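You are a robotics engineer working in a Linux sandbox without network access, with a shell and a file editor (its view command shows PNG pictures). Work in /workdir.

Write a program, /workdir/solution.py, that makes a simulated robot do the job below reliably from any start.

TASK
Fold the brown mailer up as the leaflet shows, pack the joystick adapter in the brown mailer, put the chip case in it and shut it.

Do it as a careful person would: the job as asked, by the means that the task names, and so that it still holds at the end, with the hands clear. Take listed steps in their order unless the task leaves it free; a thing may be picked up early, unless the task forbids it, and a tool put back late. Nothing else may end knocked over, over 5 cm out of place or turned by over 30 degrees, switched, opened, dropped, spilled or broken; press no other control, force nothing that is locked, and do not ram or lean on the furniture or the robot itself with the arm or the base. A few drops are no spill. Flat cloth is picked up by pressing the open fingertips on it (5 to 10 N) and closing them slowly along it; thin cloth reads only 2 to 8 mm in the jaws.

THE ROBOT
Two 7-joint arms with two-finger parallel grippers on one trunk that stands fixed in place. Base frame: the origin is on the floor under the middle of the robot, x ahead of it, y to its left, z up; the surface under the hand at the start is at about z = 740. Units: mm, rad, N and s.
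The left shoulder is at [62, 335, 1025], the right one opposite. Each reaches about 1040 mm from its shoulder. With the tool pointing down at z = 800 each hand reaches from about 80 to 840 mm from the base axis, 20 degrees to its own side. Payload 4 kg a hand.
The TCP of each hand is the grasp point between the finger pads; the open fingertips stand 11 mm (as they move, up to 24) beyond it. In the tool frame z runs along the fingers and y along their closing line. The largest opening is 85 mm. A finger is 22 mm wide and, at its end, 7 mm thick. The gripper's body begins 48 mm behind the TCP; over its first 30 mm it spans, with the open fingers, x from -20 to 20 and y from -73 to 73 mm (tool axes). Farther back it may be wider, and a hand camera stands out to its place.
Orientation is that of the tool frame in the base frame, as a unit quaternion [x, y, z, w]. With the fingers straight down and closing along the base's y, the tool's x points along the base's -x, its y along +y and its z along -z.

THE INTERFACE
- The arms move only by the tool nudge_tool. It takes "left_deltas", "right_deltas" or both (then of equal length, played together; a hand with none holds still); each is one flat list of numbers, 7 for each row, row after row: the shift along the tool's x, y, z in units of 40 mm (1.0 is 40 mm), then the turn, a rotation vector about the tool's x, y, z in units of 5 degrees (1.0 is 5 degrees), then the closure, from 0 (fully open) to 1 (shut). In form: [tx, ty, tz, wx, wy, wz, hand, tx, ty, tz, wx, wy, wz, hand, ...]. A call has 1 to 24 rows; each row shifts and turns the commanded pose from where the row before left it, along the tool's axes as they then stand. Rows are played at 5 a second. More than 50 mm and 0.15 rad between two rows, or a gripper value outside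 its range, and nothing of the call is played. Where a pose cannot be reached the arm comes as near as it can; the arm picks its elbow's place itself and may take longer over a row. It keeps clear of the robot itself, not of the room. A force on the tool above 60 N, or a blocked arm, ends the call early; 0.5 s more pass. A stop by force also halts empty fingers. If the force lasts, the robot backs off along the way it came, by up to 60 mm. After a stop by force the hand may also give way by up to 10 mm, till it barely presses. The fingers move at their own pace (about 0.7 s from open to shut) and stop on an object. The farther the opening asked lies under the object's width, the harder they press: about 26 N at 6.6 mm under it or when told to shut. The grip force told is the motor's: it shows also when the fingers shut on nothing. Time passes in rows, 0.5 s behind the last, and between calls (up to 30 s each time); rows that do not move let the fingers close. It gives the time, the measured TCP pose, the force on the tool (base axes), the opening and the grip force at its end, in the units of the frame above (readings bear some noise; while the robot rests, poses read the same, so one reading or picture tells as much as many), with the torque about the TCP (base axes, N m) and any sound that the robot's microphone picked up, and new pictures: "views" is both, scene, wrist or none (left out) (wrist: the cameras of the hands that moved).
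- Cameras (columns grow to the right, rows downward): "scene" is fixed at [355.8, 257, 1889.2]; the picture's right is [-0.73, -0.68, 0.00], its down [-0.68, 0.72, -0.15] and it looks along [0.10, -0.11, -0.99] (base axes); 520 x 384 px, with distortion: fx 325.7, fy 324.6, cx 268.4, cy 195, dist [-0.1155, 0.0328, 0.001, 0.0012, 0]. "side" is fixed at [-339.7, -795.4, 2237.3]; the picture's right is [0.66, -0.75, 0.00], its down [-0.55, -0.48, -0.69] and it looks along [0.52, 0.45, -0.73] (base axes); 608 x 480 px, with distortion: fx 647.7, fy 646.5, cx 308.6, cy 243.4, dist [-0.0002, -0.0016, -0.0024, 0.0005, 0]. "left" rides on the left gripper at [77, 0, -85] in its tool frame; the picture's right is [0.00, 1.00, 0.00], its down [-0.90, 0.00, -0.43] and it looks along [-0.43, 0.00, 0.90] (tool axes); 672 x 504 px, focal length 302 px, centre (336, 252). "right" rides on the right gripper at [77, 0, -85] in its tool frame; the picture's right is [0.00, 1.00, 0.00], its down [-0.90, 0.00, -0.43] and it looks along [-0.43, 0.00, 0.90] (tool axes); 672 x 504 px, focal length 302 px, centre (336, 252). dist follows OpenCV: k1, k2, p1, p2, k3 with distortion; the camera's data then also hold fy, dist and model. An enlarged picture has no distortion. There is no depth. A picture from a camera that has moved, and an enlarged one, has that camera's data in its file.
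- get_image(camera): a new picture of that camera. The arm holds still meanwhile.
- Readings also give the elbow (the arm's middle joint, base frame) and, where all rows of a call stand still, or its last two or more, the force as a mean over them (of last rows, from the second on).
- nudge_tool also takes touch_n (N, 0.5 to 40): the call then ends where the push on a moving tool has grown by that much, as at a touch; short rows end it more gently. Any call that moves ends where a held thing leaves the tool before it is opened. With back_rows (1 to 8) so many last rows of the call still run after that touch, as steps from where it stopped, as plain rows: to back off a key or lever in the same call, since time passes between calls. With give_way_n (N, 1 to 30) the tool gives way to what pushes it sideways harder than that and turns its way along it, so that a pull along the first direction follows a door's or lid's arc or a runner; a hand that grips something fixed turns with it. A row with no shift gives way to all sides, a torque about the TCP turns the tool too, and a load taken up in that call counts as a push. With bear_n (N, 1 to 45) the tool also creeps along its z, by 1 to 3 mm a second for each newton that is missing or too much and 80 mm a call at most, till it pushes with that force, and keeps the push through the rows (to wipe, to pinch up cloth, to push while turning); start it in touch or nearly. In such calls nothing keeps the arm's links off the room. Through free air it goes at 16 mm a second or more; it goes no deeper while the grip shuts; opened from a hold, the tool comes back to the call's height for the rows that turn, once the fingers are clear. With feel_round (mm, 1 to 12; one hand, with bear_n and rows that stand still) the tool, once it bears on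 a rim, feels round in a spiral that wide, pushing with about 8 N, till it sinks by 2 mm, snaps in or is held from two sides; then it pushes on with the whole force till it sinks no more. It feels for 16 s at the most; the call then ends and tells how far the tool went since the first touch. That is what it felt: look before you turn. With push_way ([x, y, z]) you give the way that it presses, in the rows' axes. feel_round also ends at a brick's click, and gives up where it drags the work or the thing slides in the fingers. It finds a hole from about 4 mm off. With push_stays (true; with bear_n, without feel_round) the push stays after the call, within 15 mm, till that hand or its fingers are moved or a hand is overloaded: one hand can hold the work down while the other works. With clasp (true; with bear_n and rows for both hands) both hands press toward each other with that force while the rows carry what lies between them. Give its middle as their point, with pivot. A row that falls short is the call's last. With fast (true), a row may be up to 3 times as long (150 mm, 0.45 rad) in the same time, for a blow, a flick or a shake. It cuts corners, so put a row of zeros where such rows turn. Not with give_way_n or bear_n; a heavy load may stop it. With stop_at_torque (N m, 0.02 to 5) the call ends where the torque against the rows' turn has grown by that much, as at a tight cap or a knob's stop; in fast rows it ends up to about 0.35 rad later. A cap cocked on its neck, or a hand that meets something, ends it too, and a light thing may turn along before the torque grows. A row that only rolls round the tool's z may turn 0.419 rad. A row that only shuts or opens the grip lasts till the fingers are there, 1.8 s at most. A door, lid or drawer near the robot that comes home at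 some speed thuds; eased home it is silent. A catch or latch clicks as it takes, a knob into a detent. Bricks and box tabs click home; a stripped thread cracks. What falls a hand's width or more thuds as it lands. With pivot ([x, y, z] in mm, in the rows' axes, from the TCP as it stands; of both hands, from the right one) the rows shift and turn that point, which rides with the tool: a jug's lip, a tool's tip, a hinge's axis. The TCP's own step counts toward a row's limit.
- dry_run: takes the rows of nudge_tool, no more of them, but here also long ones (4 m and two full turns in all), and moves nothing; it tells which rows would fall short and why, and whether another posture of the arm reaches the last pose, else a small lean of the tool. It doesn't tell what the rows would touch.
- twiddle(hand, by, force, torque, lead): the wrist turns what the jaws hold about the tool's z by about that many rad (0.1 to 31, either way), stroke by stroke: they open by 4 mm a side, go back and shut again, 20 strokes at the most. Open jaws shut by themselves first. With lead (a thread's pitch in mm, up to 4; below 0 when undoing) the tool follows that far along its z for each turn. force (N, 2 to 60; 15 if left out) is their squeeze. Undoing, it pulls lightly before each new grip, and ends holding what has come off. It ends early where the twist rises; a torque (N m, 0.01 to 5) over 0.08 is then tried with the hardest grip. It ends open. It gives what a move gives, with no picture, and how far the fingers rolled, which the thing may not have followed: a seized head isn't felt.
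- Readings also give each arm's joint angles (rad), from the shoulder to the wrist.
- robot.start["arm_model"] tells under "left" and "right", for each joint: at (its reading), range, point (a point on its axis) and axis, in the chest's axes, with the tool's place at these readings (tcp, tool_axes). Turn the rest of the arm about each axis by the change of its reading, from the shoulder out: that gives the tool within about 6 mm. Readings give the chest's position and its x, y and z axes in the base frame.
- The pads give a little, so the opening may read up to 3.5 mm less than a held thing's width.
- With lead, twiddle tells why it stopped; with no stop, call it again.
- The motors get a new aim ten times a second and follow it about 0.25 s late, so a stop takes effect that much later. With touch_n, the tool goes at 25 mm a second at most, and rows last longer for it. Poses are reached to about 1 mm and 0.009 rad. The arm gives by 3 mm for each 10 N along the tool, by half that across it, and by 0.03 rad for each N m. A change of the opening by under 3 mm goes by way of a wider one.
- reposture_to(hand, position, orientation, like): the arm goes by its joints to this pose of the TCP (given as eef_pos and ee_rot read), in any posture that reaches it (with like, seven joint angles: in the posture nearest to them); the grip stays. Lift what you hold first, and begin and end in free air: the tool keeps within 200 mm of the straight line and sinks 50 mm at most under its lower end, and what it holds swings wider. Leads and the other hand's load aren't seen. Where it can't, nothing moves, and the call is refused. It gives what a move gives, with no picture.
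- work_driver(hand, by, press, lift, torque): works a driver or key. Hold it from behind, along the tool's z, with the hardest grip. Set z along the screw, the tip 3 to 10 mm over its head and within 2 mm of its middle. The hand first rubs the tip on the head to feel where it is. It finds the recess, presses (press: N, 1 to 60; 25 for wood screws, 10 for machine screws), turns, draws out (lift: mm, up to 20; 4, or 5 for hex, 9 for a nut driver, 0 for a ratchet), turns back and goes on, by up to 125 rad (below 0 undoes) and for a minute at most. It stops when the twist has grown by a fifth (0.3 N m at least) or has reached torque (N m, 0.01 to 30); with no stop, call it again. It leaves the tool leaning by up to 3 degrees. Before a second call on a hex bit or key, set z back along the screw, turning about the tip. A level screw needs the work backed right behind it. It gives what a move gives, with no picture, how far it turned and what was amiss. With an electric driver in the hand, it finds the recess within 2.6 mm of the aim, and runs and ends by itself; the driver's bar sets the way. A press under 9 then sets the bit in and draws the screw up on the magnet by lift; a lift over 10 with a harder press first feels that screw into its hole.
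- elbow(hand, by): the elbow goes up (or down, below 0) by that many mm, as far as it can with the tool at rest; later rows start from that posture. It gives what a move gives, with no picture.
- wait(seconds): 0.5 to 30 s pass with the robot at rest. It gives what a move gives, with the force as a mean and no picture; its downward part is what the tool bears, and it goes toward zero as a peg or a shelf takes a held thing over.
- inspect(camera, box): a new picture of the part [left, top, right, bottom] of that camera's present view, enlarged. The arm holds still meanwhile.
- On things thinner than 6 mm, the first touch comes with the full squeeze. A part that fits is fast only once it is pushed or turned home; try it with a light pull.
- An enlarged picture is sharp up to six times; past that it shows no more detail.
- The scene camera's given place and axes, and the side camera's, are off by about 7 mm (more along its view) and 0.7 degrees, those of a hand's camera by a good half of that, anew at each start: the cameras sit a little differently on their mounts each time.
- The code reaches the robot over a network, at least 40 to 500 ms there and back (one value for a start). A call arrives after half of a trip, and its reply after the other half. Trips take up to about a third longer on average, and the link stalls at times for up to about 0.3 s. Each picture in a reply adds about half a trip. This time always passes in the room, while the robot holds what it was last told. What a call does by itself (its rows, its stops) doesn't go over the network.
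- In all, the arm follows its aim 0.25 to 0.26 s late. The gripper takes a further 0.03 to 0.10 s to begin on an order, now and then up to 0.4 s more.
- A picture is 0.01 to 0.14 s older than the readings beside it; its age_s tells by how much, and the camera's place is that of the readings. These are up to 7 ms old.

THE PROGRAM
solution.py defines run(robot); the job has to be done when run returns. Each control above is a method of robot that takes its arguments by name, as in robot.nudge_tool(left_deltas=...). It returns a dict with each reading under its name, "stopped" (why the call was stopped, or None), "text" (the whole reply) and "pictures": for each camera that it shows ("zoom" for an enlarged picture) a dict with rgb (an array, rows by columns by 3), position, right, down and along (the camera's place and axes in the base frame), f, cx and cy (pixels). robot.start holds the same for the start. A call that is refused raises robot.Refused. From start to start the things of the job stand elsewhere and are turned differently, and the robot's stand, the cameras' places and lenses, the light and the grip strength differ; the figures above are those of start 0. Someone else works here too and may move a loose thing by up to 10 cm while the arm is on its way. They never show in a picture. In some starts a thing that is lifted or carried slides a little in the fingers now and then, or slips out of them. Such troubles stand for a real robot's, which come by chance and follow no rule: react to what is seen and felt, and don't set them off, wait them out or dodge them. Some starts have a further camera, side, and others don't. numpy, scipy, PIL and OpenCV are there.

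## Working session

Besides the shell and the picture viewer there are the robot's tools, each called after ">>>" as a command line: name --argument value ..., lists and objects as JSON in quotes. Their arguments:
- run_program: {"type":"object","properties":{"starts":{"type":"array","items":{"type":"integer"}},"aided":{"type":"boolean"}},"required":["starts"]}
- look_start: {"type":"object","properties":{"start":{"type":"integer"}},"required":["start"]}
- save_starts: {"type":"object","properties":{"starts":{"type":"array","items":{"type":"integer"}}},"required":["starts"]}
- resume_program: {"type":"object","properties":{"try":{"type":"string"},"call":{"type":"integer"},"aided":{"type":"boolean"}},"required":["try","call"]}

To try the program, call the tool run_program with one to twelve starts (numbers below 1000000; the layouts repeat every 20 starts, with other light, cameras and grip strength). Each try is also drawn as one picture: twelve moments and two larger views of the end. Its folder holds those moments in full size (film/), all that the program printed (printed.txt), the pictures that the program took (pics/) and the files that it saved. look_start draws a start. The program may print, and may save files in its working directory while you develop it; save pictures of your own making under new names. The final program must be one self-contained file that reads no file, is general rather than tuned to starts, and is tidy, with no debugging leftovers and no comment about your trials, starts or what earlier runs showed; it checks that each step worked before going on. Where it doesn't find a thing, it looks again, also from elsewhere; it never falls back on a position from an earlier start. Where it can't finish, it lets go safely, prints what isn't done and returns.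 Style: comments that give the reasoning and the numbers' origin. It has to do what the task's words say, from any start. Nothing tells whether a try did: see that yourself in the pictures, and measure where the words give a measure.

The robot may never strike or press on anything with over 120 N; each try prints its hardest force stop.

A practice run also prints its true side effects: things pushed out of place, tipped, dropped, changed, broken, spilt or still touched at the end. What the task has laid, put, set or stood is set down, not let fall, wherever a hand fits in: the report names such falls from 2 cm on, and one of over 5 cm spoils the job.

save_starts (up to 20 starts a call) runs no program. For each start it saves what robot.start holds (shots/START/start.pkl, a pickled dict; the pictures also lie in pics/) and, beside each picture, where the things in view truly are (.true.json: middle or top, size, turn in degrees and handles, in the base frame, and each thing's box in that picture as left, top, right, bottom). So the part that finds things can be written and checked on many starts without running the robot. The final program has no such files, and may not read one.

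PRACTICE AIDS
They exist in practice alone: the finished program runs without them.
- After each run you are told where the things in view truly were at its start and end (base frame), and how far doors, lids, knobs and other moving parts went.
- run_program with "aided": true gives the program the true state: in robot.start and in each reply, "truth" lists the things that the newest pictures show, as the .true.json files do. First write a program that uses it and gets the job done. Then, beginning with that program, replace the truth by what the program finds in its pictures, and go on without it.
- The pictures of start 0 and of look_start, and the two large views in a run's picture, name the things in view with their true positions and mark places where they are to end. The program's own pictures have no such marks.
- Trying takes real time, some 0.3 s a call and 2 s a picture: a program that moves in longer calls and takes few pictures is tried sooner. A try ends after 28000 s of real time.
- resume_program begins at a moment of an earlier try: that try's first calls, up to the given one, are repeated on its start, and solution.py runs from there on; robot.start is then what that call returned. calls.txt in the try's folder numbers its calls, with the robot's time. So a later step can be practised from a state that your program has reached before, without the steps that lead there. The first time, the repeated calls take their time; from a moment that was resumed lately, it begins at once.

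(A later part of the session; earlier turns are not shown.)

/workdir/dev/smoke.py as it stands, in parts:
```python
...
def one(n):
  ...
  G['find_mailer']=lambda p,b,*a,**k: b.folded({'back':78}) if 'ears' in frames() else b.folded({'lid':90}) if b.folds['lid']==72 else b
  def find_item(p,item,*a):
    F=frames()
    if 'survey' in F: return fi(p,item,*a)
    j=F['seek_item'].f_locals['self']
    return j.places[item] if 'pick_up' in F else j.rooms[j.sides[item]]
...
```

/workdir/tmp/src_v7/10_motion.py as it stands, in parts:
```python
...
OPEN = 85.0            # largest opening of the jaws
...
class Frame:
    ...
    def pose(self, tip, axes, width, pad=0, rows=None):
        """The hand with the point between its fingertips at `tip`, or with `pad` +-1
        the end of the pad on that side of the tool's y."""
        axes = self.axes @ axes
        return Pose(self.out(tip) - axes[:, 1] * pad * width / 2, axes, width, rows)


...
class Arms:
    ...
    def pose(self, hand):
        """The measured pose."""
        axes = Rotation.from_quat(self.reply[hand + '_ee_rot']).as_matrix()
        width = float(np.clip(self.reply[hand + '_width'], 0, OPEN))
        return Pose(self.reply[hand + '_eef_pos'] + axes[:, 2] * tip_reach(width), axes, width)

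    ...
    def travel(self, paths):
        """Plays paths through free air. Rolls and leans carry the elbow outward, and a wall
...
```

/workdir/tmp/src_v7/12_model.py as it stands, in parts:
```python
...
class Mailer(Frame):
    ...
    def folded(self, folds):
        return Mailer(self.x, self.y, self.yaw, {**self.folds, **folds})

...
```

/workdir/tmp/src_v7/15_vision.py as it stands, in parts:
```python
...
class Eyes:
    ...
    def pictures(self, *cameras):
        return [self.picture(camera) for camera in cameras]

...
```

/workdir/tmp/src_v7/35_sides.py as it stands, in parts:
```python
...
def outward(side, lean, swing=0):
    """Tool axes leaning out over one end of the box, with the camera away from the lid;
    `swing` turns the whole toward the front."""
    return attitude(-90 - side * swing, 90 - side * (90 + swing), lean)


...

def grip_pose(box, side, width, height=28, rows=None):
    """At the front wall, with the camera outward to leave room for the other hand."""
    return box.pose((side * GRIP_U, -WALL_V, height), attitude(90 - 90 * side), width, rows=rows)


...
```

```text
truly, at the start (base frame, mm): brown mailer middle [379.0, 137.0, 741.0], turned -113.0 degrees; joystick adapter middle [553.0, 405.0, 748.0], turned 142.0 degrees; brown mailer inside top [383.0, 135.0, 743.0], turned -113.0 degrees; chip case middle [325.0, -147.0, 748.0], turned 144.0 degrees; brown mailer right back ear middle [412.0, -3.0, 741.0], turned to 0.0 degrees (shut 90.0, open 0.0); brown mailer right wall top middle [317.0, -8.0, 741.0], turned to 0.0 degrees (shut 90.0, open 0.0); brown mailer right outer wall middle [330.0, 23.0, 741.0], turned to -0.0 degrees (shut 90.0, open 0.0); brown mailer right inner wall middle [303.0, -39.0, 741.0], turned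 to 0.0 degrees (shut 90.0, open 0.0); brown mailer right lid wing middle [497.0, -28.0, 741.0], turned to 0.0 degrees (shut 90.0, open 0.0); brown mailer left inner wall middle [456.0, 312.0, 741.0], turned to 0.0 degrees (shut 90.0, open 0.0); brown mailer right front ear middle [255.0, 65.0, 741.0], turned to -0.0 degrees (shut 90.0, open 0.0); brown mailer back wall middle [459.0, 102.0, 741.0], turned to -0.0 degrees (shut 90.0, open 0.0); brown mailer left wall top middle [442.0, 281.0, 741.0], turned to 0.0 degrees (shut 90.0, open 0.0); brown mailer left outer wall middle [429.0, 250.0, 741.0], turned to -0.0 degrees (shut 90.0, open 0.0); brown mailer lid middle [538.0, 68.0, 741.0], turned to -0.0 degrees (shut 90.0, open 0.0); brown mailer left front ear middle [347.0, 276.0, 741.0], turned to -0.0 degrees (shut 90.0, open 0.0)
truly, at the end (base frame, mm): brown mailer middle [452.0, -12.0, 741.0], turned 90.0 degrees; joystick adapter middle [450.0, 16.0, 751.0], turned 89.0 degrees; brown mailer inside top [448.0, -12.0, 743.0], turned 90.0 degrees; chip case middle [450.0, -43.0, 751.0], turned 90.0 degrees; brown mailer right wall top middle [452.0, 78.0, 803.0], turned to 80.1 degrees (shut 90.0, open 0.0); brown mailer left wall top middle [452.0, -102.0, 803.0], turned to 83.1 degrees (shut 90.0, open 0.0); brown mailer right lid wing middle [414.0, 70.0, 860.0], turned to 91.0 degrees (shut 90.0, open 0.0); brown mailer left lid wing middle [413.0, -95.0, 860.0], turned to 87.2 degrees (shut 90.0, open 0.0); brown mailer right front ear middle [484.0, 78.0, 771.0], turned to 89.5 degrees (shut 90.0, open 0.0); brown mailer left front ear middle [483.0, -102.0, 771.0], turned to 89.5 degrees (shut 90.0, open 0.0); brown mailer right outer wall middle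 [452.0, 82.0, 772.0], turned to 89.6 degrees (shut 90.0, open 0.0); brown mailer left outer wall middle [452.0, -105.0, 772.0], turned to 89.6 degrees (shut 90.0, open 0.0); brown mailer right inner wall middle [452.0, 74.0, 774.0], turned to 99.1 degrees (shut 90.0, open 0.0); brown mailer left inner wall middle [452.0, -98.0, 773.0], turned to 96.2 degrees (shut 90.0, open 0.0); brown mailer right back ear middle [420.0, 78.0, 771.0], turned to 89.5 degrees (shut 90.0, open 0.0); brown mailer left back ear middle [420.0, -102.0, 771.0], turned to 89.5 degrees (shut 90.0, open 0.0)
truly, parts that move: brown mailer right back ear turns from 90 (shut) to 0 (open) degrees: 0 at the start, -51 to 164.3 on the way, 89.5 at the end; brown mailer right wall top turns from 90 (shut) to 0 (open) degrees: 0 at the start, 0 to 99.3 on the way, 80.1 at the end; brown mailer right outer wall turns from 90 (shut) to 0 (open) degrees: -0 at the start, -0 to 90.4 on the way, 89.6 at the end; brown mailer right inner wall turns from 90 (shut) to 0 (open) degrees: 0 at the start, 0 to 116.2 on the way, 99.1 at the end; brown mailer right lid wing turns from 90 (shut) to 0 (open) degrees: 0 at the start, -4.1 to 162.7 on the way, 91 at the end; brown mailer left inner wall turns from 90 (shut) to 0 (open) degrees: 0 at the start, 0 to 109.5 on the way, 96.2 at the end; brown mailer right front ear turns from 90 (shut) to 0 (open) degrees: -0 at the start, -19.5 to 164.5 on the way, 89.5 at the end; brown mailer back wall turns from 90 (shut) to 0 (open) degrees: -0 at the start, -0 to 152.6 on the way, 89.4 at the end
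Traceback (most recent call last):
  File "solution.py", line 1695, in run
    job.carry_out(steps[0][1])
    ~~~~~~~~~~~~~^^^^^^^^^^^^^
  File "solution.py", line 1412, in carry_out
    if step():
       ~~~~^^
  File "solution.py", line 1833, in f
    return step()
  File "solution.py", line 1676, in lid
    self.watch(-1, overhead=upright)
    ~~~~~~~~~~^^^^^^^^^^^^^^^^^^^^^^
  File "solution.py", line 1471, in watch
    for pose in [high] + [self.box.pose((0, 15, 265), outward(side, 0), OPEN)] * overhead:
                         ~~~~~~~~~~~~~~~~~~~~~~~~~~~~~~~~~~~~~~~~~~~~~~~~~~~~~~^~~~~~~~~~
TypeError: can't multiply sequence by non-int of type 'numpy.bool'

start 56: the program crashed; ended at 645 s after 303 calls; force stops 0; side effects: none; picture: runs/060_start56/film.png
truly, at the start (base frame, mm): brown mailer middle [478.0, 65.0, 741.0], turned -79.0 degrees; joystick adapter middle [417.0, 369.0, 748.0], turned 88.0 degrees; brown mailer inside top [482.0, 66.0, 743.0], turned -79.0 degrees; chip case middle [435.0, -211.0, 748.0], turned 39.0 degrees; brown mailer left inner wall middle [442.0, 253.0, 741.0], turned to 0.0 degrees (shut 90.0, open 0.0); brown mailer left back ear middle [540.0, 194.0, 741.0], turned to 0.0 degrees (shut 90.0, open 0.0); brown mailer left lid wing middle [628.0, 200.0, 741.0], turned to 0.0 degrees (shut 90.0, open 0.0); brown mailer left wall top middle [448.0, 220.0, 741.0], turned to 0.0 degrees (shut 90.0, open 0.0); brown mailer left outer wall middle [455.0, 187.0, 741.0], turned to -0.0 degrees (shut 90.0, open 0.0); brown mailer right inner wall middle [514.0, -123.0, 741.0], turned to 0.0 degrees (shut 90.0, open 0.0); brown mailer right front ear middle [415.0, -64.0, 741.0], turned to -0.0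 degrees (shut 90.0, open 0.0); brown mailer right wall top middle [508.0, -90.0, 741.0], turned to 0.0 degrees (shut 90.0, open 0.0); brown mailer right outer wall middle [501.0, -57.0, 741.0], turned to -0.0 degrees (shut 90.0, open 0.0); brown mailer right back ear middle [584.0, -32.0, 741.0], turned to 0.0 degrees (shut 90.0, open 0.0); brown mailer front wall middle [393.0, 49.0, 741.0], turned to 0.0 degrees (shut 90.0, open 0.0); brown mailer left front ear middle [372.0, 162.0, 741.0], turned to -0.0 degrees (shut 90.0, open 0.0)
truly, at the end (base frame, mm): brown mailer middle [479.0, -7.0, 741.0], turned 90.0 degrees; joystick adapter middle [481.0, 20.0, 751.0], turned 89.0 degrees; brown mailer inside top [475.0, -7.0, 743.0], turned 90.0 degrees; chip case middle [482.0, -38.0, 751.0], turned 90.0 degrees; brown mailer left wall top middle [480.0, -97.0, 803.0], turned to 80.2 degrees (shut 90.0, open 0.0); brown mailer right wall top middle [479.0, 83.0, 803.0], turned to 81.0 degrees (shut 90.0, open 0.0); brown mailer left lid wing middle [442.0, -89.0, 859.0], turned to 90.0 degrees (shut 90.0, open 0.0); brown mailer right lid wing middle [441.0, 74.0, 859.0], turned to 91.5 degrees (shut 90.0, open 0.0); brown mailer left front ear middle [511.0, -97.0, 771.0], turned to 89.5 degrees (shut 90.0, open 0.0); brown mailer right front ear middle [510.0, 83.0, 771.0], turned to 89.5 degrees (shut 90.0, open 0.0); brown mailer left outer wall middle [480.0, -100.0, 772.0], turned to 89.6 degrees (shut 90.0, open 0.0); brown mailer right outer wall middle [479.0, 87.0, 772.0], turned to 89.6 degrees (shut 90.0, open 0.0); brown mailer left inner wall middle [480.0, -93.0, 774.0], turned to 99.0 degrees (shut 90.0, open 0.0); brown mailer right inner wall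 middle [479.0, 79.0, 774.0], turned to 98.2 degrees (shut 90.0, open 0.0); brown mailer left back ear middle [448.0, -97.0, 771.0], turned to 89.5 degrees (shut 90.0, open 0.0); brown mailer right back ear middle [447.0, 83.0, 771.0], turned to 89.5 degrees (shut 90.0, open 0.0)
truly, parts that move: brown mailer left inner wall turns from 90 (shut) to 0 (open) degrees: 0 at the start, 0 to 116.5 on the way, 99 at the end; brown mailer left back ear turns from 90 (shut) to 0 (open) degrees: 0 at the start, -51.4 to 162.4 on the way, 89.5 at the end; brown mailer left lid wing turns from 90 (shut) to 0 (open) degrees: 0 at the start, 0 to 160.6 on the way, 90 at the end; brown mailer left wall top turns from 90 (shut) to 0 (open) degrees: 0 at the start, 0 to 99 on the way, 80.2 at the end; brown mailer left outer wall turns from 90 (shut) to 0 (open) degrees: -0 at the start, -0 to 90.4 on the way, 89.6 at the end; brown mailer right inner wall turns from 90 (shut) to 0 (open) degrees: 0 at the start, 0 to 113.6 on the way, 98.2 at the end; brown mailer right front ear turns from 90 (shut) to 0 (open) degrees: -0 at the start, -17.8 to 163.4 on the way, 89.5 at the end; brown mailer right wall top turns from 90 (shut) to 0 (open) degrees: 0 at the start, 0 to 99.3 on the way, 81 at the end
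Traceback (most recent call last):
  File "solution.py", line 1695, in run
    job.carry_out(steps[0][1])
    ~~~~~~~~~~~~~^^^^^^^^^^^^^
  File "solution.py", line 1412, in carry_out
    if step():
       ~~~~^^
  File "solution.py", line 1833, in f
    return step()
  File "solution.py", line 1676, in lid
    self.watch(-1, overhead=upright)
    ~~~~~~~~~~^^^^^^^^^^^^^^^^^^^^^^
  File "solution.py", line 1471, in watch
    for pose in [high] + [self.box.pose((0, 15, 265), outward(side, 0), OPEN)] * overhead:
                         ~~~~~~~~~~~~~~~~~~~~~~~~~~~~~~~~~~~~~~~~~~~~~~~~~~~~~~^~~~~~~~~~
TypeError: can't multiply sequence by non-int of type 'numpy.bool'

start 57: the program crashed; ended at 661 s after 313 calls; force stops 0; side effects: none; picture: runs/060_start57/film.png
truly, at the start (base frame, mm): brown mailer middle [551.0, 73.0, 741.0], turned -28.0 degrees; joystick adapter middle [457.0, 336.0, 748.0], turned -22.0 degrees; brown mailer inside top [552.0, 77.0, 743.0], turned -28.0 degrees; chip case middle [443.0, -183.0, 748.0], turned 9.0 degrees; brown mailer right front ear middle [612.0, -57.0, 741.0], turned to -0.0 degrees (shut 90.0, open 0.0); brown mailer front wall middle [510.0, -3.0, 741.0], turned to 0.0 degrees (shut 90.0, open 0.0); brown mailer left lid wing middle [540.0, 275.0, 741.0], turned to 0.0 degrees (shut 90.0, open 0.0); brown mailer left back ear middle [489.0, 203.0, 741.0], turned to 0.0 degrees (shut 90.0, open 0.0); brown mailer right outer wall middle [660.0, 15.0, 741.0], turned to -0.0 degrees (shut 90.0, open 0.0); brown mailer left wall top middle [411.0, 147.0, 741.0], turned to 0.0 degrees (shut 90.0, open 0.0); brown mailer left inner wall middle [382.0, 163.0, 741.0], turned to 0.0 degrees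 (shut 90.0, open 0.0); brown mailer left outer wall middle [441.0, 132.0, 741.0], turned to -0.0 degrees (shut 90.0, open 0.0); brown mailer right wall top middle [690.0, -1.0, 741.0], turned to 0.0 degrees (shut 90.0, open 0.0); brown mailer left front ear middle [409.0, 52.0, 741.0], turned to -0.0 degrees (shut 90.0, open 0.0); brown mailer lid middle [632.0, 225.0, 741.0], turned to -0.0 degrees (shut 90.0, open 0.0); brown mailer right inner wall middle [719.0, -17.0, 741.0], turned to 0.0 degrees (shut 90.0, open 0.0)
truly, at the end (base frame, mm): brown mailer middle [481.0, -7.0, 741.0], turned 90.0 degrees; joystick adapter middle [482.0, 23.0, 751.0], turned 89.0 degrees; brown mailer inside top [477.0, -7.0, 743.0], turned 90.0 degrees; chip case middle [483.0, -34.0, 751.0], turned -91.0 degrees; brown mailer right wall top middle [481.0, 83.0, 803.0], turned to 82.0 degrees (shut 90.0, open 0.0); brown mailer right lid wing middle [446.0, 75.0, 859.0], turned to 91.8 degrees (shut 90.0, open 0.0); brown mailer left wall top middle [481.0, -97.0, 803.0], turned to 86.0 degrees (shut 90.0, open 0.0); brown mailer left lid wing middle [445.0, -88.0, 859.0], turned to 91.2 degrees (shut 90.0, open 0.0); brown mailer right front ear middle [513.0, 83.0, 771.0], turned to 89.5 degrees (shut 90.0, open 0.0); brown mailer left front ear middle [512.0, -97.0, 771.0], turned to 89.5 degrees (shut 90.0, open 0.0); brown mailer right outer wall middle [481.0, 87.0, 772.0], turned to 89.6 degrees (shut 90.0, open 0.0); brown mailer left outer wall middle [481.0, -100.0, 772.0], turned to 89.6 degrees (shut 90.0, open 0.0); brown mailer right inner wall middle [481.0, 80.0, 773.0], turned to 97.2 degrees (shut 90.0, open 0.0); brown mailer left inner wall middle [481.0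, -93.0, 773.0], turned to 93.3 degrees (shut 90.0, open 0.0); brown mailer right back ear middle [450.0, 83.0, 770.0], turned to 89.5 degrees (shut 90.0, open 0.0); brown mailer left back ear middle [450.0, -97.0, 770.0], turned to 89.5 degrees (shut 90.0, open 0.0)
truly, parts that move: brown mailer right front ear turns from 90 (shut) to 0 (open) degrees: -0 at the start, -23.5 to 166.1 on the way, 89.5 at the end; brown mailer front wall turns from 90 (shut) to 0 (open) degrees: 0 at the start, 0 to 144.8 on the way, 90.2 at the end; brown mailer left lid wing turns from 90 (shut) to 0 (open) degrees: 0 at the start, 0 to 160 on the way, 91.2 at the end; brown mailer left back ear turns from 90 (shut) to 0 (open) degrees: 0 at the start, -50.8 to 159.1 on the way, 89.5 at the end; brown mailer right outer wall turns from 90 (shut) to 0 (open) degrees: -0 at the start, -0 to 90.5 on the way, 89.6 at the end; brown mailer left wall top turns from 90 (shut) to 0 (open) degrees: 0 at the start, 0 to 99.4 on the way, 86 at the end; brown mailer left inner wall turns from 90 (shut) to 0 (open) degrees: 0 at the start, 0 to 110.9 on the way, 93.3 at the end; brown mailer left outer wall turns from 90 (shut) to 0 (open) degrees: -0 at the start, -0 to 90.4 on the way, 89.6 at the end
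Traceback (most recent call last):
  File "solution.py", line 1695, in run
    job.carry_out(steps[0][1])
    ~~~~~~~~~~~~~^^^^^^^^^^^^^
  File "solution.py", line 1412, in carry_out
    if step():
       ~~~~^^
  File "solution.py", line 1833, in f
    return step()
  File "solution.py", line 1676, in lid
    self.watch(-1, overhead=upright)
    ~~~~~~~~~~^^^^^^^^^^^^^^^^^^^^^^
  File "solution.py", line 1471, in watch
    for pose in [high] + [self.box.pose((0, 15, 265), outward(side, 0), OPEN)] * overhead:
                         ~~~~~~~~~~~~~~~~~~~~~~~~~~~~~~~~~~~~~~~~~~~~~~~~~~~~~~^~~~~~~~~~
TypeError: can't multiply sequence by non-int of type 'numpy.bool'
```

```bash
cd /workdir && python3 - <<'E'
p='src/90_job.py'; s=open(p).read()
a='''        for pose in [high] + [self.box.pose((0, 15, 265), outward(side, 0), OPEN)] * overhead:
            self.arms.travel({hand: [pose]})
            pictures += self.eyes.pictures(hand)
        self.arms.travel({hand: [high] * overhead + [rest]})
'''
b='''        for pose in (high, top_pose(self.box, side)) if overhead else (high,):
            self.arms.travel({hand: [pose]})
            pictures += self.eyes.pictures(hand)
        self.arms.travel({hand: [high, rest] if overhead else [rest]})
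'''
assert s.count(a)==1; open(p,'w').write(s.replace(a,b))
p='src/35_sides.py'; s=open(p).read()
a='def grip_pose('
b='''def top_pose(box, side):
    """Over the middle, 50 mm above the folded tuck flap."""
    return box.pose((0, 15, 265), outward(side, 0), OPEN)


def grip_pose('''
assert s.count(a)==1; open(p,'w').write(s.replace(a,b))
p='dev/smoke.py'; s=open(p).read()
a="  def find_item(p,item,*a):"
b="  _fm=G['find_mailer']; G['find_mailer']=lambda *a,**k:(lambda b:b.folded({n:np.float64(v) for n,v in b.folds.items()}))(_fm(*a,**k))\n"+a
assert s.count(a)==1; open(p,'w').write(s.replace(a,b))
E
sh dev/mk.sh </dev/null; timeout 500 python3 dev/smoke.py 4 2>&1 | tail -3
for s in 41 47 49 50 51 53 54 55 56 57; do echo "## $s $(awk '/^== 3 .* try 0/,/^== 5/' runs/060_start$s/log.txt | grep -E "^@" | sed -E 's/^@[0-9]+ //; s/ s0.*\] [-0-9.]+//; s/e[-+]{2}=[-0-9/]+//g; s/(fr|ba|li|tu)=-?[0-9]+\//\1/g' | tr '\n' '|') $(awk '/^== 13/,/^== 14/' runs/060_start$s/log.txt | grep crease_wing | grep -v '~' | head -2 | grep -oE 'F\[[^]]*\]' | tr -s ' ' | tr '\n' ' ')"; done; awk '/^== 12/,/^== 14/' runs/060_start51/log.txt | grep -E "^@|crease_wing" | grep -v "~" | sh dev/f.sh 120
```

```text
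The mailer is folded, packed and shut.
4 ok 302 calls 52 pics 628 s; farthest left (507, 'pick_up')
## 41 492,-9,-179.6 fr0 ba91 li-2 tu10|492,-20,-180.2 fr80 ba84 li-2 tu10| F[1.1 1. 0. ] F[ 0.8 -1.3 -0.2] 
## 47 538,-10,-179.6 fr0 ba91 li-14 tu11|539,-12,-179.5 fr85 ba85 li-14 tu11 w-=-8/0| F[2. 0.5 0.3] F[ 0.4 -1.4 1.1] 
## 49 420,-12,-180.2 fr1 ba92 li-2 tu10|421,-13,-179.9 fr84 ba82 li-2 tu10| F[ 1.8 1.2 -0.7] F[ 1.3 -1.1 -0.3] 
## 50 453,-11,-180.0 fr0 ba92 li-2 tu10|453,-16,-179.9 fr86 ba83 li-2 tu10| F[-0.2 0.8 0.6] F[ 1. -1.2 -0.2] 
## 51 585,-11,-180.0 fr1 ba92 li-1 tu10|585,-12,-179.7 fr85 ba82 li-1 tu10| F[1.7 1.3 0.3] F[ 0.8 -0.8 0.5] 
## 53 415,-12,-179.3 fr0 ba92 li-2 tu9|415,-14,-178.9 fr86 ba83 li-2 tu9| F[1. 1.3 0.1] F[ 0.9 -1.4 -0.1] 
## 54 486,-9,-180.1 fr0 ba91 li-2 tu9|487,-11,-179.8 fr88 ba83 li-2 tu9| F[1.8 0.7 0.4] F[ 0.5 -1.4 0.1] 
## 55 414,-9,-179.5 fr0 ba91 li-2 tu10|413,-12,-179.6 fr84 ba83 li-2 tu10| F[1.1 1.1 0. ] F[ 0.5 -1.1 0.7] 
## 56 493,-13,-179.7 fr0 ba91 li-2 tu10|494,-16,-179.4 fr84 ba83 li-2 tu10| F[1.5 0.9 0.6] F[ 0.9 -1. 0. ] 
## 57 494,-9,-180.5 fr0 ba91 li-1 tu9|493,-11,-179.9 fr86 ba84 li-1 tu9| F[ 2.1 0.8 -0.2] F[ 0.9 -1.2 -0.2] 
@26 495,-129,90.3 s0.94 err[0.2 -0.2] 0.3 fr=90/90 ba=87/87 li=-1/-0 tu=10
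@27 496,-128,89.9 s0.94 err[0.8 -0.6] -0.1 fr=90/90 ba=95/87 li=0/0 tu=57 w-=-17/1
#278 crease_wing 546s l [89.1 12.9 98.5] d[-0.8 1.3 0.6] e0 F[1.7 1.3 0.3] w0.0
#279 crease_wing 551s l [46.8 27.9 101.8] d[0.6 -0.8 -0.5] e0 F[0.8 -0.8 0.5] w0.0
#280 crease_wing 553s l [164. 17.3 120.2] d[-1.4 -0.9 1.2] e0 F[-0.3 0.2 0.7] w0.0
@28 495,-129,89.9 s0.97 err[0.4 -0.2] -0.1 fr=90/90 ba=95/89 li=-0/-4 tu=57 w+=88 w-=-17/1
```

```bash
cd /workdir; ls; wc -l src/*.py
```

```text
__pycache__
dev
pics
runs
shots
solution.py
src
start0
tmp
  329 src/10_motion.py
   94 src/12_model.py
  324 src/15_vision.py
  219 src/20_blank.py
  170 src/35_sides.py
  113 src/50_items.py
  129 src/60_lid.py
  328 src/90_job.py
 1706 total
```

```bash
cd /workdir; cat src/10_motion.py src/12_model.py
```

```text
"""Folds the brown mailer as its leaflet shows, packs two things in it and shuts it.

Folded card springs back, so every crease is folded well past its angle and then rests
where it belongs. One hand folds while the other holds the mailer. Between the steps a
model of the mailer is fitted to its outline in the hand cameras, which gives its place
and shows whether the fold took. Lengths are in mm, angles in degrees, forces in N.
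"""
import re
from contextlib import suppress
from itertools import chain

import cv2
import numpy as np
from scipy.optimize import least_squares
from scipy.spatial.transform import Rotation

HANDS = ('left', 'right')
HAND_OF = {1: 'left', -1: 'right'}             # by the side of the robot, as the sign of y
SHOULDER = {'left': np.array([62.0, 335.0]), 'right': np.array([62.0, -335.0])}
TABLE = 740.0          # height of the table top in the base frame
OPEN = 85.0            # largest opening of the jaws
EASY_ROLL = {'left': -35.0, 'right': 35.0}     # camera bearing with the last joint in mid range
UP = np.array([0.0, 0.0, 1.0])
GIVE = 0.4             # mm that a stretched arm gives for each newton


class Setback(Exception):
    """A try went wrong; the hands withdraw, and the step is tried anew."""


class Trouble(Exception):
    """A step did not work and cannot be made good."""


def vec(*parts):
    return np.array(parts, float)


def sin(deg):
    return np.sin(np.radians(deg))


def cos(deg):
    return np.cos(np.radians(deg))


def wrap(deg):
    return (deg + 180) % 360 - 180


def turn(axis, deg):
    axis = np.asarray(axis, float)
    return Rotation.from_rotvec(axis / np.linalg.norm(axis) * np.radians(deg)).as_matrix()


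def attitude(camera, toward=0.0, lean=0.0):
    """Tool axes: fingers down, the hand camera at the bearing `camera`, then the
    wrist leant by `lean` degrees to the bearing `toward`."""
    x = vec(cos(camera), sin(camera), 0)
    upright = np.column_stack([x, np.cross(-UP, x), -UP])
    return turn((-sin(toward), cos(toward), 0), lean) @ upright


def tip_reach(width):
    """How far the fingertips stand beyond the TCP: they swing on links of 57.5 mm,
    from 11 mm when open to 24 mm when shut."""
    return np.sqrt(57.5 ** 2 - (width / 2 - 5.7) ** 2) - 33.2


# ---------------------------------------------------------------- moving
class Frame:
    """A place on the table and a bearing; z counts from the table top."""

    def __init__(self, x, y, yaw):
        self.x, self.y, self.yaw = float(x), float(y), float(yaw)
        self.origin = vec(x, y, TABLE)
        self.axes = turn(UP, yaw)

    def out(self, point):
        return self.origin + np.asarray(point, float) @ self.axes.T

    def into(self, point):
        return (np.asarray(point, float) - self.origin) @ self.axes

    def near(self, other, distance, angle=360):
        return np.hypot(self.x - other.x, self.y - other.y) < distance and abs(wrap(self.yaw - other.yaw)) < angle

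    def pose(self, tip, axes, width, pad=0, rows=None):
        """The hand with the point between its fingertips at `tip`, or with `pad` +-1
        the end of the pad on that side of the tool's y."""
        axes = self.axes @ axes
        return Pose(self.out(tip) - axes[:, 1] * pad * width / 2, axes, width, rows)


ROOM = Frame(0, 0, 0)


class Pose:
    """A hand's pose in the base frame, and in how many rows to get there."""

    def __init__(self, tip, axes, width, rows=None):
        self.tip, self.axes, self.width, self.rows = tip, axes, float(width), rows

    @property
    def tcp(self):
        return self.tip - self.axes[:, 2] * tip_reach(self.width)

    def shifted(self, by=(0, 0, 0), width=None, rows=None):
        return Pose(self.tip + by, self.axes, self.width if width is None else width, rows)

    def pressing(self, force, rows=None):
        """The aim that makes the hand press with `force` on something at this pose."""
        return self.shifted(GIVE * force, rows=rows)


class Arms:
    """Plays paths of poses as rows, and keeps track of what each hand was last told."""

    def __init__(self, robot):
        self.robot = robot
        self.reply = robot.start
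        self.aim = {}
        self.clicks = 0
        for hand in HANDS:
            width = robot.start[hand + '_width']
            self.resync(hand, OPEN if width > 82 else width)

    def pose(self, hand):
        """The measured pose."""
        axes = Rotation.from_quat(self.reply[hand + '_ee_rot']).as_matrix()
        width = float(np.clip(self.reply[hand + '_width'], 0, OPEN))
        return Pose(self.reply[hand + '_eef_pos'] + axes[:, 2] * tip_reach(width), axes, width)

    def force(self, hand):
        return np.array(self.reply.get(hand + '_mean force', self.reply[hand + '_ft_force']), float)

    def resync(self, hand, width):
        """Rows count from the commanded pose: the measured one plus what the arm gives."""
        now, force = self.pose(hand), self.force(hand)
        aim = Pose(now.tcp + now.axes[:, 2] * tip_reach(width), now.axes, width)
        self.aim[hand] = aim.pressing(-force) if self.loaded(hand) else aim

    def loaded(self, hand):
        return np.linalg.norm(self.force(hand)) > 2.5      # the readings' noise is about 0.6 N

    def camera_bearing(self, hand):
        """The bearing of the hand camera, unwound by the wrist's last joint."""
        now = self.pose(hand)
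        forearm = now.tcp - now.axes[:, 2] * 310 - self.reply[hand + '_elbow']
        joint = np.degrees(self.reply[hand + '_joint angles'][6]) * (1 if hand == 'right' else -1)
        guess = np.degrees(np.arctan2(forearm[1], forearm[0])) + joint
        return guess + wrap(self.split(now.axes)[0] - guess)

    @staticmethod
    def split(axes):
        """The inverse of attitude()."""
        back = -axes[:, 2]
        toward = np.degrees(np.arctan2(back[1], back[0]))
        lean = np.degrees(np.arccos(np.clip(back[2], -1, 1)))
        x = turn((-sin(toward), cos(toward), 0), -lean) @ axes[:, 0]
        return np.degrees(np.arctan2(x[1], x[0])), toward, lean

    def rows(self, hand, path, step):
        """Cuts a path into rows within the limits of 50 mm and 0.15 rad."""
        poses = [self.aim[hand]]
        for goal in path:
            last = poses[-1]
            twist = Rotation.from_matrix(last.axes.T @ goal.axes).as_rotvec()
            reach = np.linalg.norm(goal.tcp - last.tcp)
            count = max(reach / 46, np.linalg.norm(twist) / 0.145, goal.rows or reach / step, 1)
            count = int(np.ceil(count - 1e-6))
            # Small changes of the opening go by way of a wider one, so they are made at once.
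            steady = abs(goal.width - last.width) / count >= 3.5
            for share in np.arange(1, count + 1) / count:
                poses.append(Pose(last.tip + (goal.tip - last.tip) * share,
                                  last.axes @ Rotation.from_rotvec(twist * share).as_matrix(),
                                  last.width + (goal.width - last.width) * share if steady else goal.width, 1))
        return poses

    def cut(self, paths, step=40):
        """The hands' rows, from their present aims on and equal in number, and that number."""
        poses = {hand: self.rows(hand, path, step) for hand, path in paths.items()}
        length = max(map(len, poses.values()))
        return {hand: row + row[-1:] * (length - len(row)) for hand, row in poses.items()}, length - 1

    @staticmethod
    def deltas(poses):
        flat = []
        for a, b in zip(poses, poses[1:]):
            flat += list(a.axes.T @ (b.tcp - a.tcp) / 40)
            flat += list(np.degrees(Rotation.from_matrix(a.axes.T @ b.axes).as_rotvec()) / 5)
            flat.append(np.clip(1 - b.width / OPEN, 0, 1))
        return [float(x) for x in flat]

    def move(self, paths, step=40, carrying=False, **options):
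        """Plays the hands' paths together, 24 rows to a call. Returns False where a wanted
        touch ended them early, or with `carrying` the loss of the load."""
        poses, count = self.cut(paths, step)
        for first in range(0, count, 24):
            self.reply = self.robot.nudge_tool(
                **{hand + '_deltas': self.deltas(row[first:first + 25]) for hand, row in poses.items()}, **options)
            self.clicks += str(self.reply.get('heard', '')).count('click')
            stopped = self.reply['stopped'] or ''
            told = re.search(r'row (\d+)', stopped)
            last = min(first + (int(told.group(1)) if told else 24), count)
            for hand, row in poses.items():
                self.settle(hand, row[last], bool(stopped) or 'bear_n' in options)
            if 'left the tool' in stopped and not carrying:
                # Card that merely touched both fingers has come free. The stop slackens the other hand too.
                for hand in set(HANDS) - set(poses):
                    aim = self.aim[hand]
                    self.resync(hand, aim.width)
                    self.move({hand: [aim.shifted(rows=2)]})
                return self.move({hand: row[last:] for hand, row in poses.items()}, **options)
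            if stopped:
                if 'left the tool' in stopped or 'touch_n' in options:
                    return False
                raise Setback(stopped)
            # An arm stops short without a word where it nears the other one. Loads account for up to 15 mm.
            miss = max(np.linalg.norm(self.pose(hand).tcp - row[last].tcp) for hand, row in poses.items())
            if miss > 25 and 'bear_n' not in options:
                raise Setback('a hand does not get to its place')
        return True

    def travel(self, paths):
        """Plays paths through free air. Rolls and leans carry the elbow outward, and a wall
        bounds the table on the left; so that arm goes in stages, and its elbow is swung in
        whenever it comes out as far as the shoulder."""
        poses, count = self.cut(paths)
        done = 0
        while done < count:
            room = SHOULDER['left'][1] - self.reply['left_elbow'][1]
            stage = max(2, int(room / 50) + 2) if 'left' in paths else count      # the elbow drifts up to 50 mm a row
            self.move({hand: row[done + 1:done + 1 + stage] for hand, row in poses.items()})
            done += stage
            if 'left' in paths and self.reply['left_elbow'][1] > SHOULDER['left'][1] - 15:
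                self.set_elbow('left', 110)

    def go(self, hand, goal, height):
        self.travel({hand: self.transit(hand, goal, height)})

    def withdraw(self, hand):
        """Lets go of card, though not of a thicker load, and backs out along the fingers and up."""
        now = self.pose(hand)
        width = 30 if self.aim[hand].width < 9 and 1.5 < now.width < 13 else self.aim[hand].width
        self.resync(hand, self.aim[hand].width)
        back = now.shifted(-90 * now.axes[:, 2], width)
        if now.tip[2] < TABLE + 240:
            self.move({hand: [now.shifted(width=width, rows=1), now.shifted(width=width, rows=2), back,
                              back.shifted(max(TABLE + 240 - back.tip[2], 0) * UP)]})

    def settle(self, hand, aim, unsure):
        """Under load the aim is what was ordered. A free hand counts on from where it
        really is, which also cancels the millimetre or two by which it misses."""
        if unsure or not self.loaded(hand):
            self.resync(hand, aim.width)
        else:
            self.aim[hand] = aim.shifted()

    def press(self, hand, force):
        """Lowers the aim of a hand that touches something till it bears down with `force`."""
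        for _ in range(3):
            missing = force - self.force(hand)[2]
            if abs(missing) < 0.15 * force:
                return
            self.move({hand: [self.aim[hand].pressing(-missing * UP, rows=2)]})

    def wait(self, seconds):
        self.reply = self.robot.wait(seconds=seconds)

    def set_elbow(self, hand, inward=0.0):
        """Swings the elbow, with the tool at rest in free air, to `inward` mm inside the
        upright plane through shoulder and wrist."""
        model = self.robot.start['arm_model'][hand]
        side = 1 if hand == 'left' else -1

        def reach(angles):
            axes, shift, joints = np.eye(3), np.zeros(3), []
            for point, axis, angle, at in zip(model['point'], model['axis'], angles, model['at']):
                joints.append(axes @ point + shift)
                step = turn(axis, np.degrees(angle - at))
                axes, shift = axes @ step, shift + axes @ (point - step @ point)
            shoulder, elbow, wrist = joints[1], joints[3], joints[5]
            across = np.cross(wrist - shoulder, UP) * side
            return axes @ model['tcp'] + shift, axes, (elbow - shoulder) @ across / np.linalg.norm(across)

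        now = np.array(self.reply[hand + '_joint angles'])
        tcp, axes, offset = reach(now)
        if abs(offset - inward) < 30:
            return

        def error(angles):
            other = reach(angles)
            return np.r_[other[0] - tcp, 300 * Rotation.from_matrix(axes.T @ other[1]).as_rotvec(),
                         0.2 * (other[2] - inward)]

        low, high = np.array(model['range']).T
        like = least_squares(error, np.clip(now, low + 0.11, high - 0.11), bounds=(low + 0.1, high - 0.1)).x
        aim = self.aim[hand]
        try:
            self.reply = self.robot.reposture_to(
                hand=hand, position=aim.tcp.tolist(), like=like.tolist(),
                orientation=Rotation.from_matrix(aim.axes).as_quat().tolist())
        except self.robot.Refused:
            return
        self.settle(hand, aim, False)

    def transit(self, hand, goal, height, bearing=None):
        """A path up to `height`, across and down to `goal`, rolling the wrist the way
        that keeps its last joint off its stops."""
        start = self.aim[hand]
        camera, toward, lean = self.split(goal.axes)
        camera = EASY_ROLL[hand] + wrap(camera - EASY_ROLL[hand]) if bearing is None else bearing
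        camera0, toward0, lean0 = self.split(start.axes)
        camera0 += 360 * round((self.camera_bearing(hand) - camera0) / 360)
        tilt0, tilt1 = lean0 * vec(cos(toward0), sin(toward0)), lean * vec(cos(toward), sin(toward))
        top0 = vec(*start.tip[:2], max(TABLE + height, start.tip[2]))
        top1 = vec(*goal.tip[:2], max(TABLE + height, goal.tip[2]))
        path = [Pose(top0, start.axes, start.width)] if top0[2] > start.tip[2] + 1 else []
        count = int(max(np.linalg.norm(top1 - top0) / 42, 1,
                        np.hypot(camera - camera0, np.linalg.norm(tilt1 - tilt0)) / 7.8) + 0.999)
        for share in np.arange(1, count + 1) / count:
            tilt = tilt0 + (tilt1 - tilt0) * share
            axes = attitude(camera0 + (camera - camera0) * share,
                            np.degrees(np.arctan2(tilt[1], tilt[0])), np.linalg.norm(tilt))
            path.append(Pose(top0 + (top1 - top0) * share, axes, goal.width, 1))
        if top1[2] > goal.tip[2] + 1:
            path.append(goal)
        return path


# ---------------------------------------------------------------- the mailer
# Its frame: u along the length, v toward the lid, from the middle of the floor.
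# Sizes are those of the die-cut blank; hinges lie in the middle of the 3 mm card.
CARD = 3.0
WALL_V = 56.5          # front and back hinges
WALL = 60.0            # height of the front wall
EAR_U = 90.0           # hinges of the ears
WING_U = 82.0          # hinges of the lid's wings
LID_V = 117.5          # hinge of the lid
LID = 109.5            # from there to the hinge of the tuck flap
LID_END = 282.0        # far edge of the tuck flap


def cut_panels():
    """Each panel's parent, its hinge as the nearest point to the middle, and its corners.
    Names with a side (+-1 for +-u) and an end (+1 back, -1 front) are tuples."""
    def whole(half, mirror):
        return np.vstack([half, np.multiply(half[::-1], mirror)])

    panels = {
        'floor': (None, None, whole([(93.3, -WALL_V), (93.3, WALL_V)], (-1, 1))),
        'front': ('floor', (0, -WALL_V), whole([(EAR_U, -WALL_V), (EAR_U, -WALL_V - WALL)], (-1, 1))),
        'back': ('floor', (0, WALL_V), whole([(EAR_U, WALL_V), (EAR_U, LID_V)], (-1, 1))),
        'lid': ('back', (0, LID_V), whole([(WING_U, LID_V), (WING_U, LID_V + LID)], (-1, 1))),
        'tuck': ('lid', (0, LID_V + LID), whole([(77, LID_V + LID), (77, 265), (71, 276), (60, LID_END)], (-1, 1)))}
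    for side in (1, -1):
        for end, wall in ((1, 'back'), (-1, 'front')):
            panels['ear', side, end] = (wall, (side * EAR_U, 0), np.multiply(
                [(EAR_U, 59.5), (141.8, 59.5), (141.8, 100), (115, 114), (EAR_U, 114.5)], (side, end)))
        for name, parent, corners in (
                ('outer', 'floor', whole([(93.3, 57.5), (154.5, 57.5)], (1, -1))),
                ('top', ('outer', side), whole([(154.5, 54), (161, 54)], (1, -1))),
                ('inner', ('top', side), whole([(161, 53.7), (219.7, 51)], (1, -1))),
                ('wing', 'lid', [(WING_U, 118.5), (95, 123.5), (105, 130), (115, 139.5), (125, 152.5), (133.5, 167),
                                 (133.5, 203), (WING_U, 220.5)])):
            panels[name, side] = (parent, (side * corners[0][0], 0), np.multiply(corners, (side, 1)))
    return panels


PANELS = cut_panels()
OUTLINE = np.vstack([corners for _, _, corners in PANELS.values()])


def rim(corners, step=6):
    """Points round a panel on both faces of the card, and the edge's direction at each."""
    points, ways = [], []
    for start, stop in zip(corners, np.roll(corners, -1, 0)):
        length = np.linalg.norm(stop - start)
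        for share in np.linspace(0, 1, int(length / step) + 2):
            points.append([(*(start + (stop - start) * share), face) for face in (0, CARD)])
            ways.append((*((stop - start) / length), 0))
    return np.array(points), np.array(ways)


RIMS = {name: rim(corners) for name, (_, _, corners) in PANELS.items()}


class Mailer(Frame):
    """Where the mailer lies, and by how many degrees each panel is folded up from flat."""

    def __init__(self, x, y, yaw, folds=()):
        super().__init__(x, y, yaw)
        self.folds = {**dict.fromkeys(list(PANELS)[1:], 0.0), **dict(folds)}

    def folded(self, folds):
        return Mailer(self.x, self.y, self.yaw, {**self.folds, **folds})

    def at(self, place):
        return Mailer(place.x, place.y, place.yaw, self.folds)

    def loose(self):
        """The hinges whose angle is free to vary: on or above a raised long wall, and not caught in a side wall."""
        raised = [wall for wall in ('front', 'back') if self.folds[wall]]
        for name in self.folds:
            if PANELS[name][0] in raised:
                raised.append(name)
        caught = [('ear', side, end) for side in (1, -1) for end in (1, -1) if self.folds['outer', side] > 75]
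        return [name for name in raised if name not in caught + ['front'] * bool(caught)]

    def placings(self):
        """For each panel, the turn and the shift that take it from the flat blank to the base frame."""
        placings = {'floor': (self.axes, self.origin)}
        for name, angle in self.folds.items():
            parent, hinge, _ = PANELS[name]
            axes, shift = placings[parent]
            fold, hinge = turn((hinge[1], -hinge[0], 0), angle), vec(*hinge, CARD / 2)
            placings[name] = axes @ fold, shift + axes @ (hinge - fold @ hinge)
        return placings

    def rims(self):
        return [(RIMS[name][0] @ axes.T + shift, RIMS[name][1] @ axes.T)
                for name, (axes, shift) in self.placings().items()]
```

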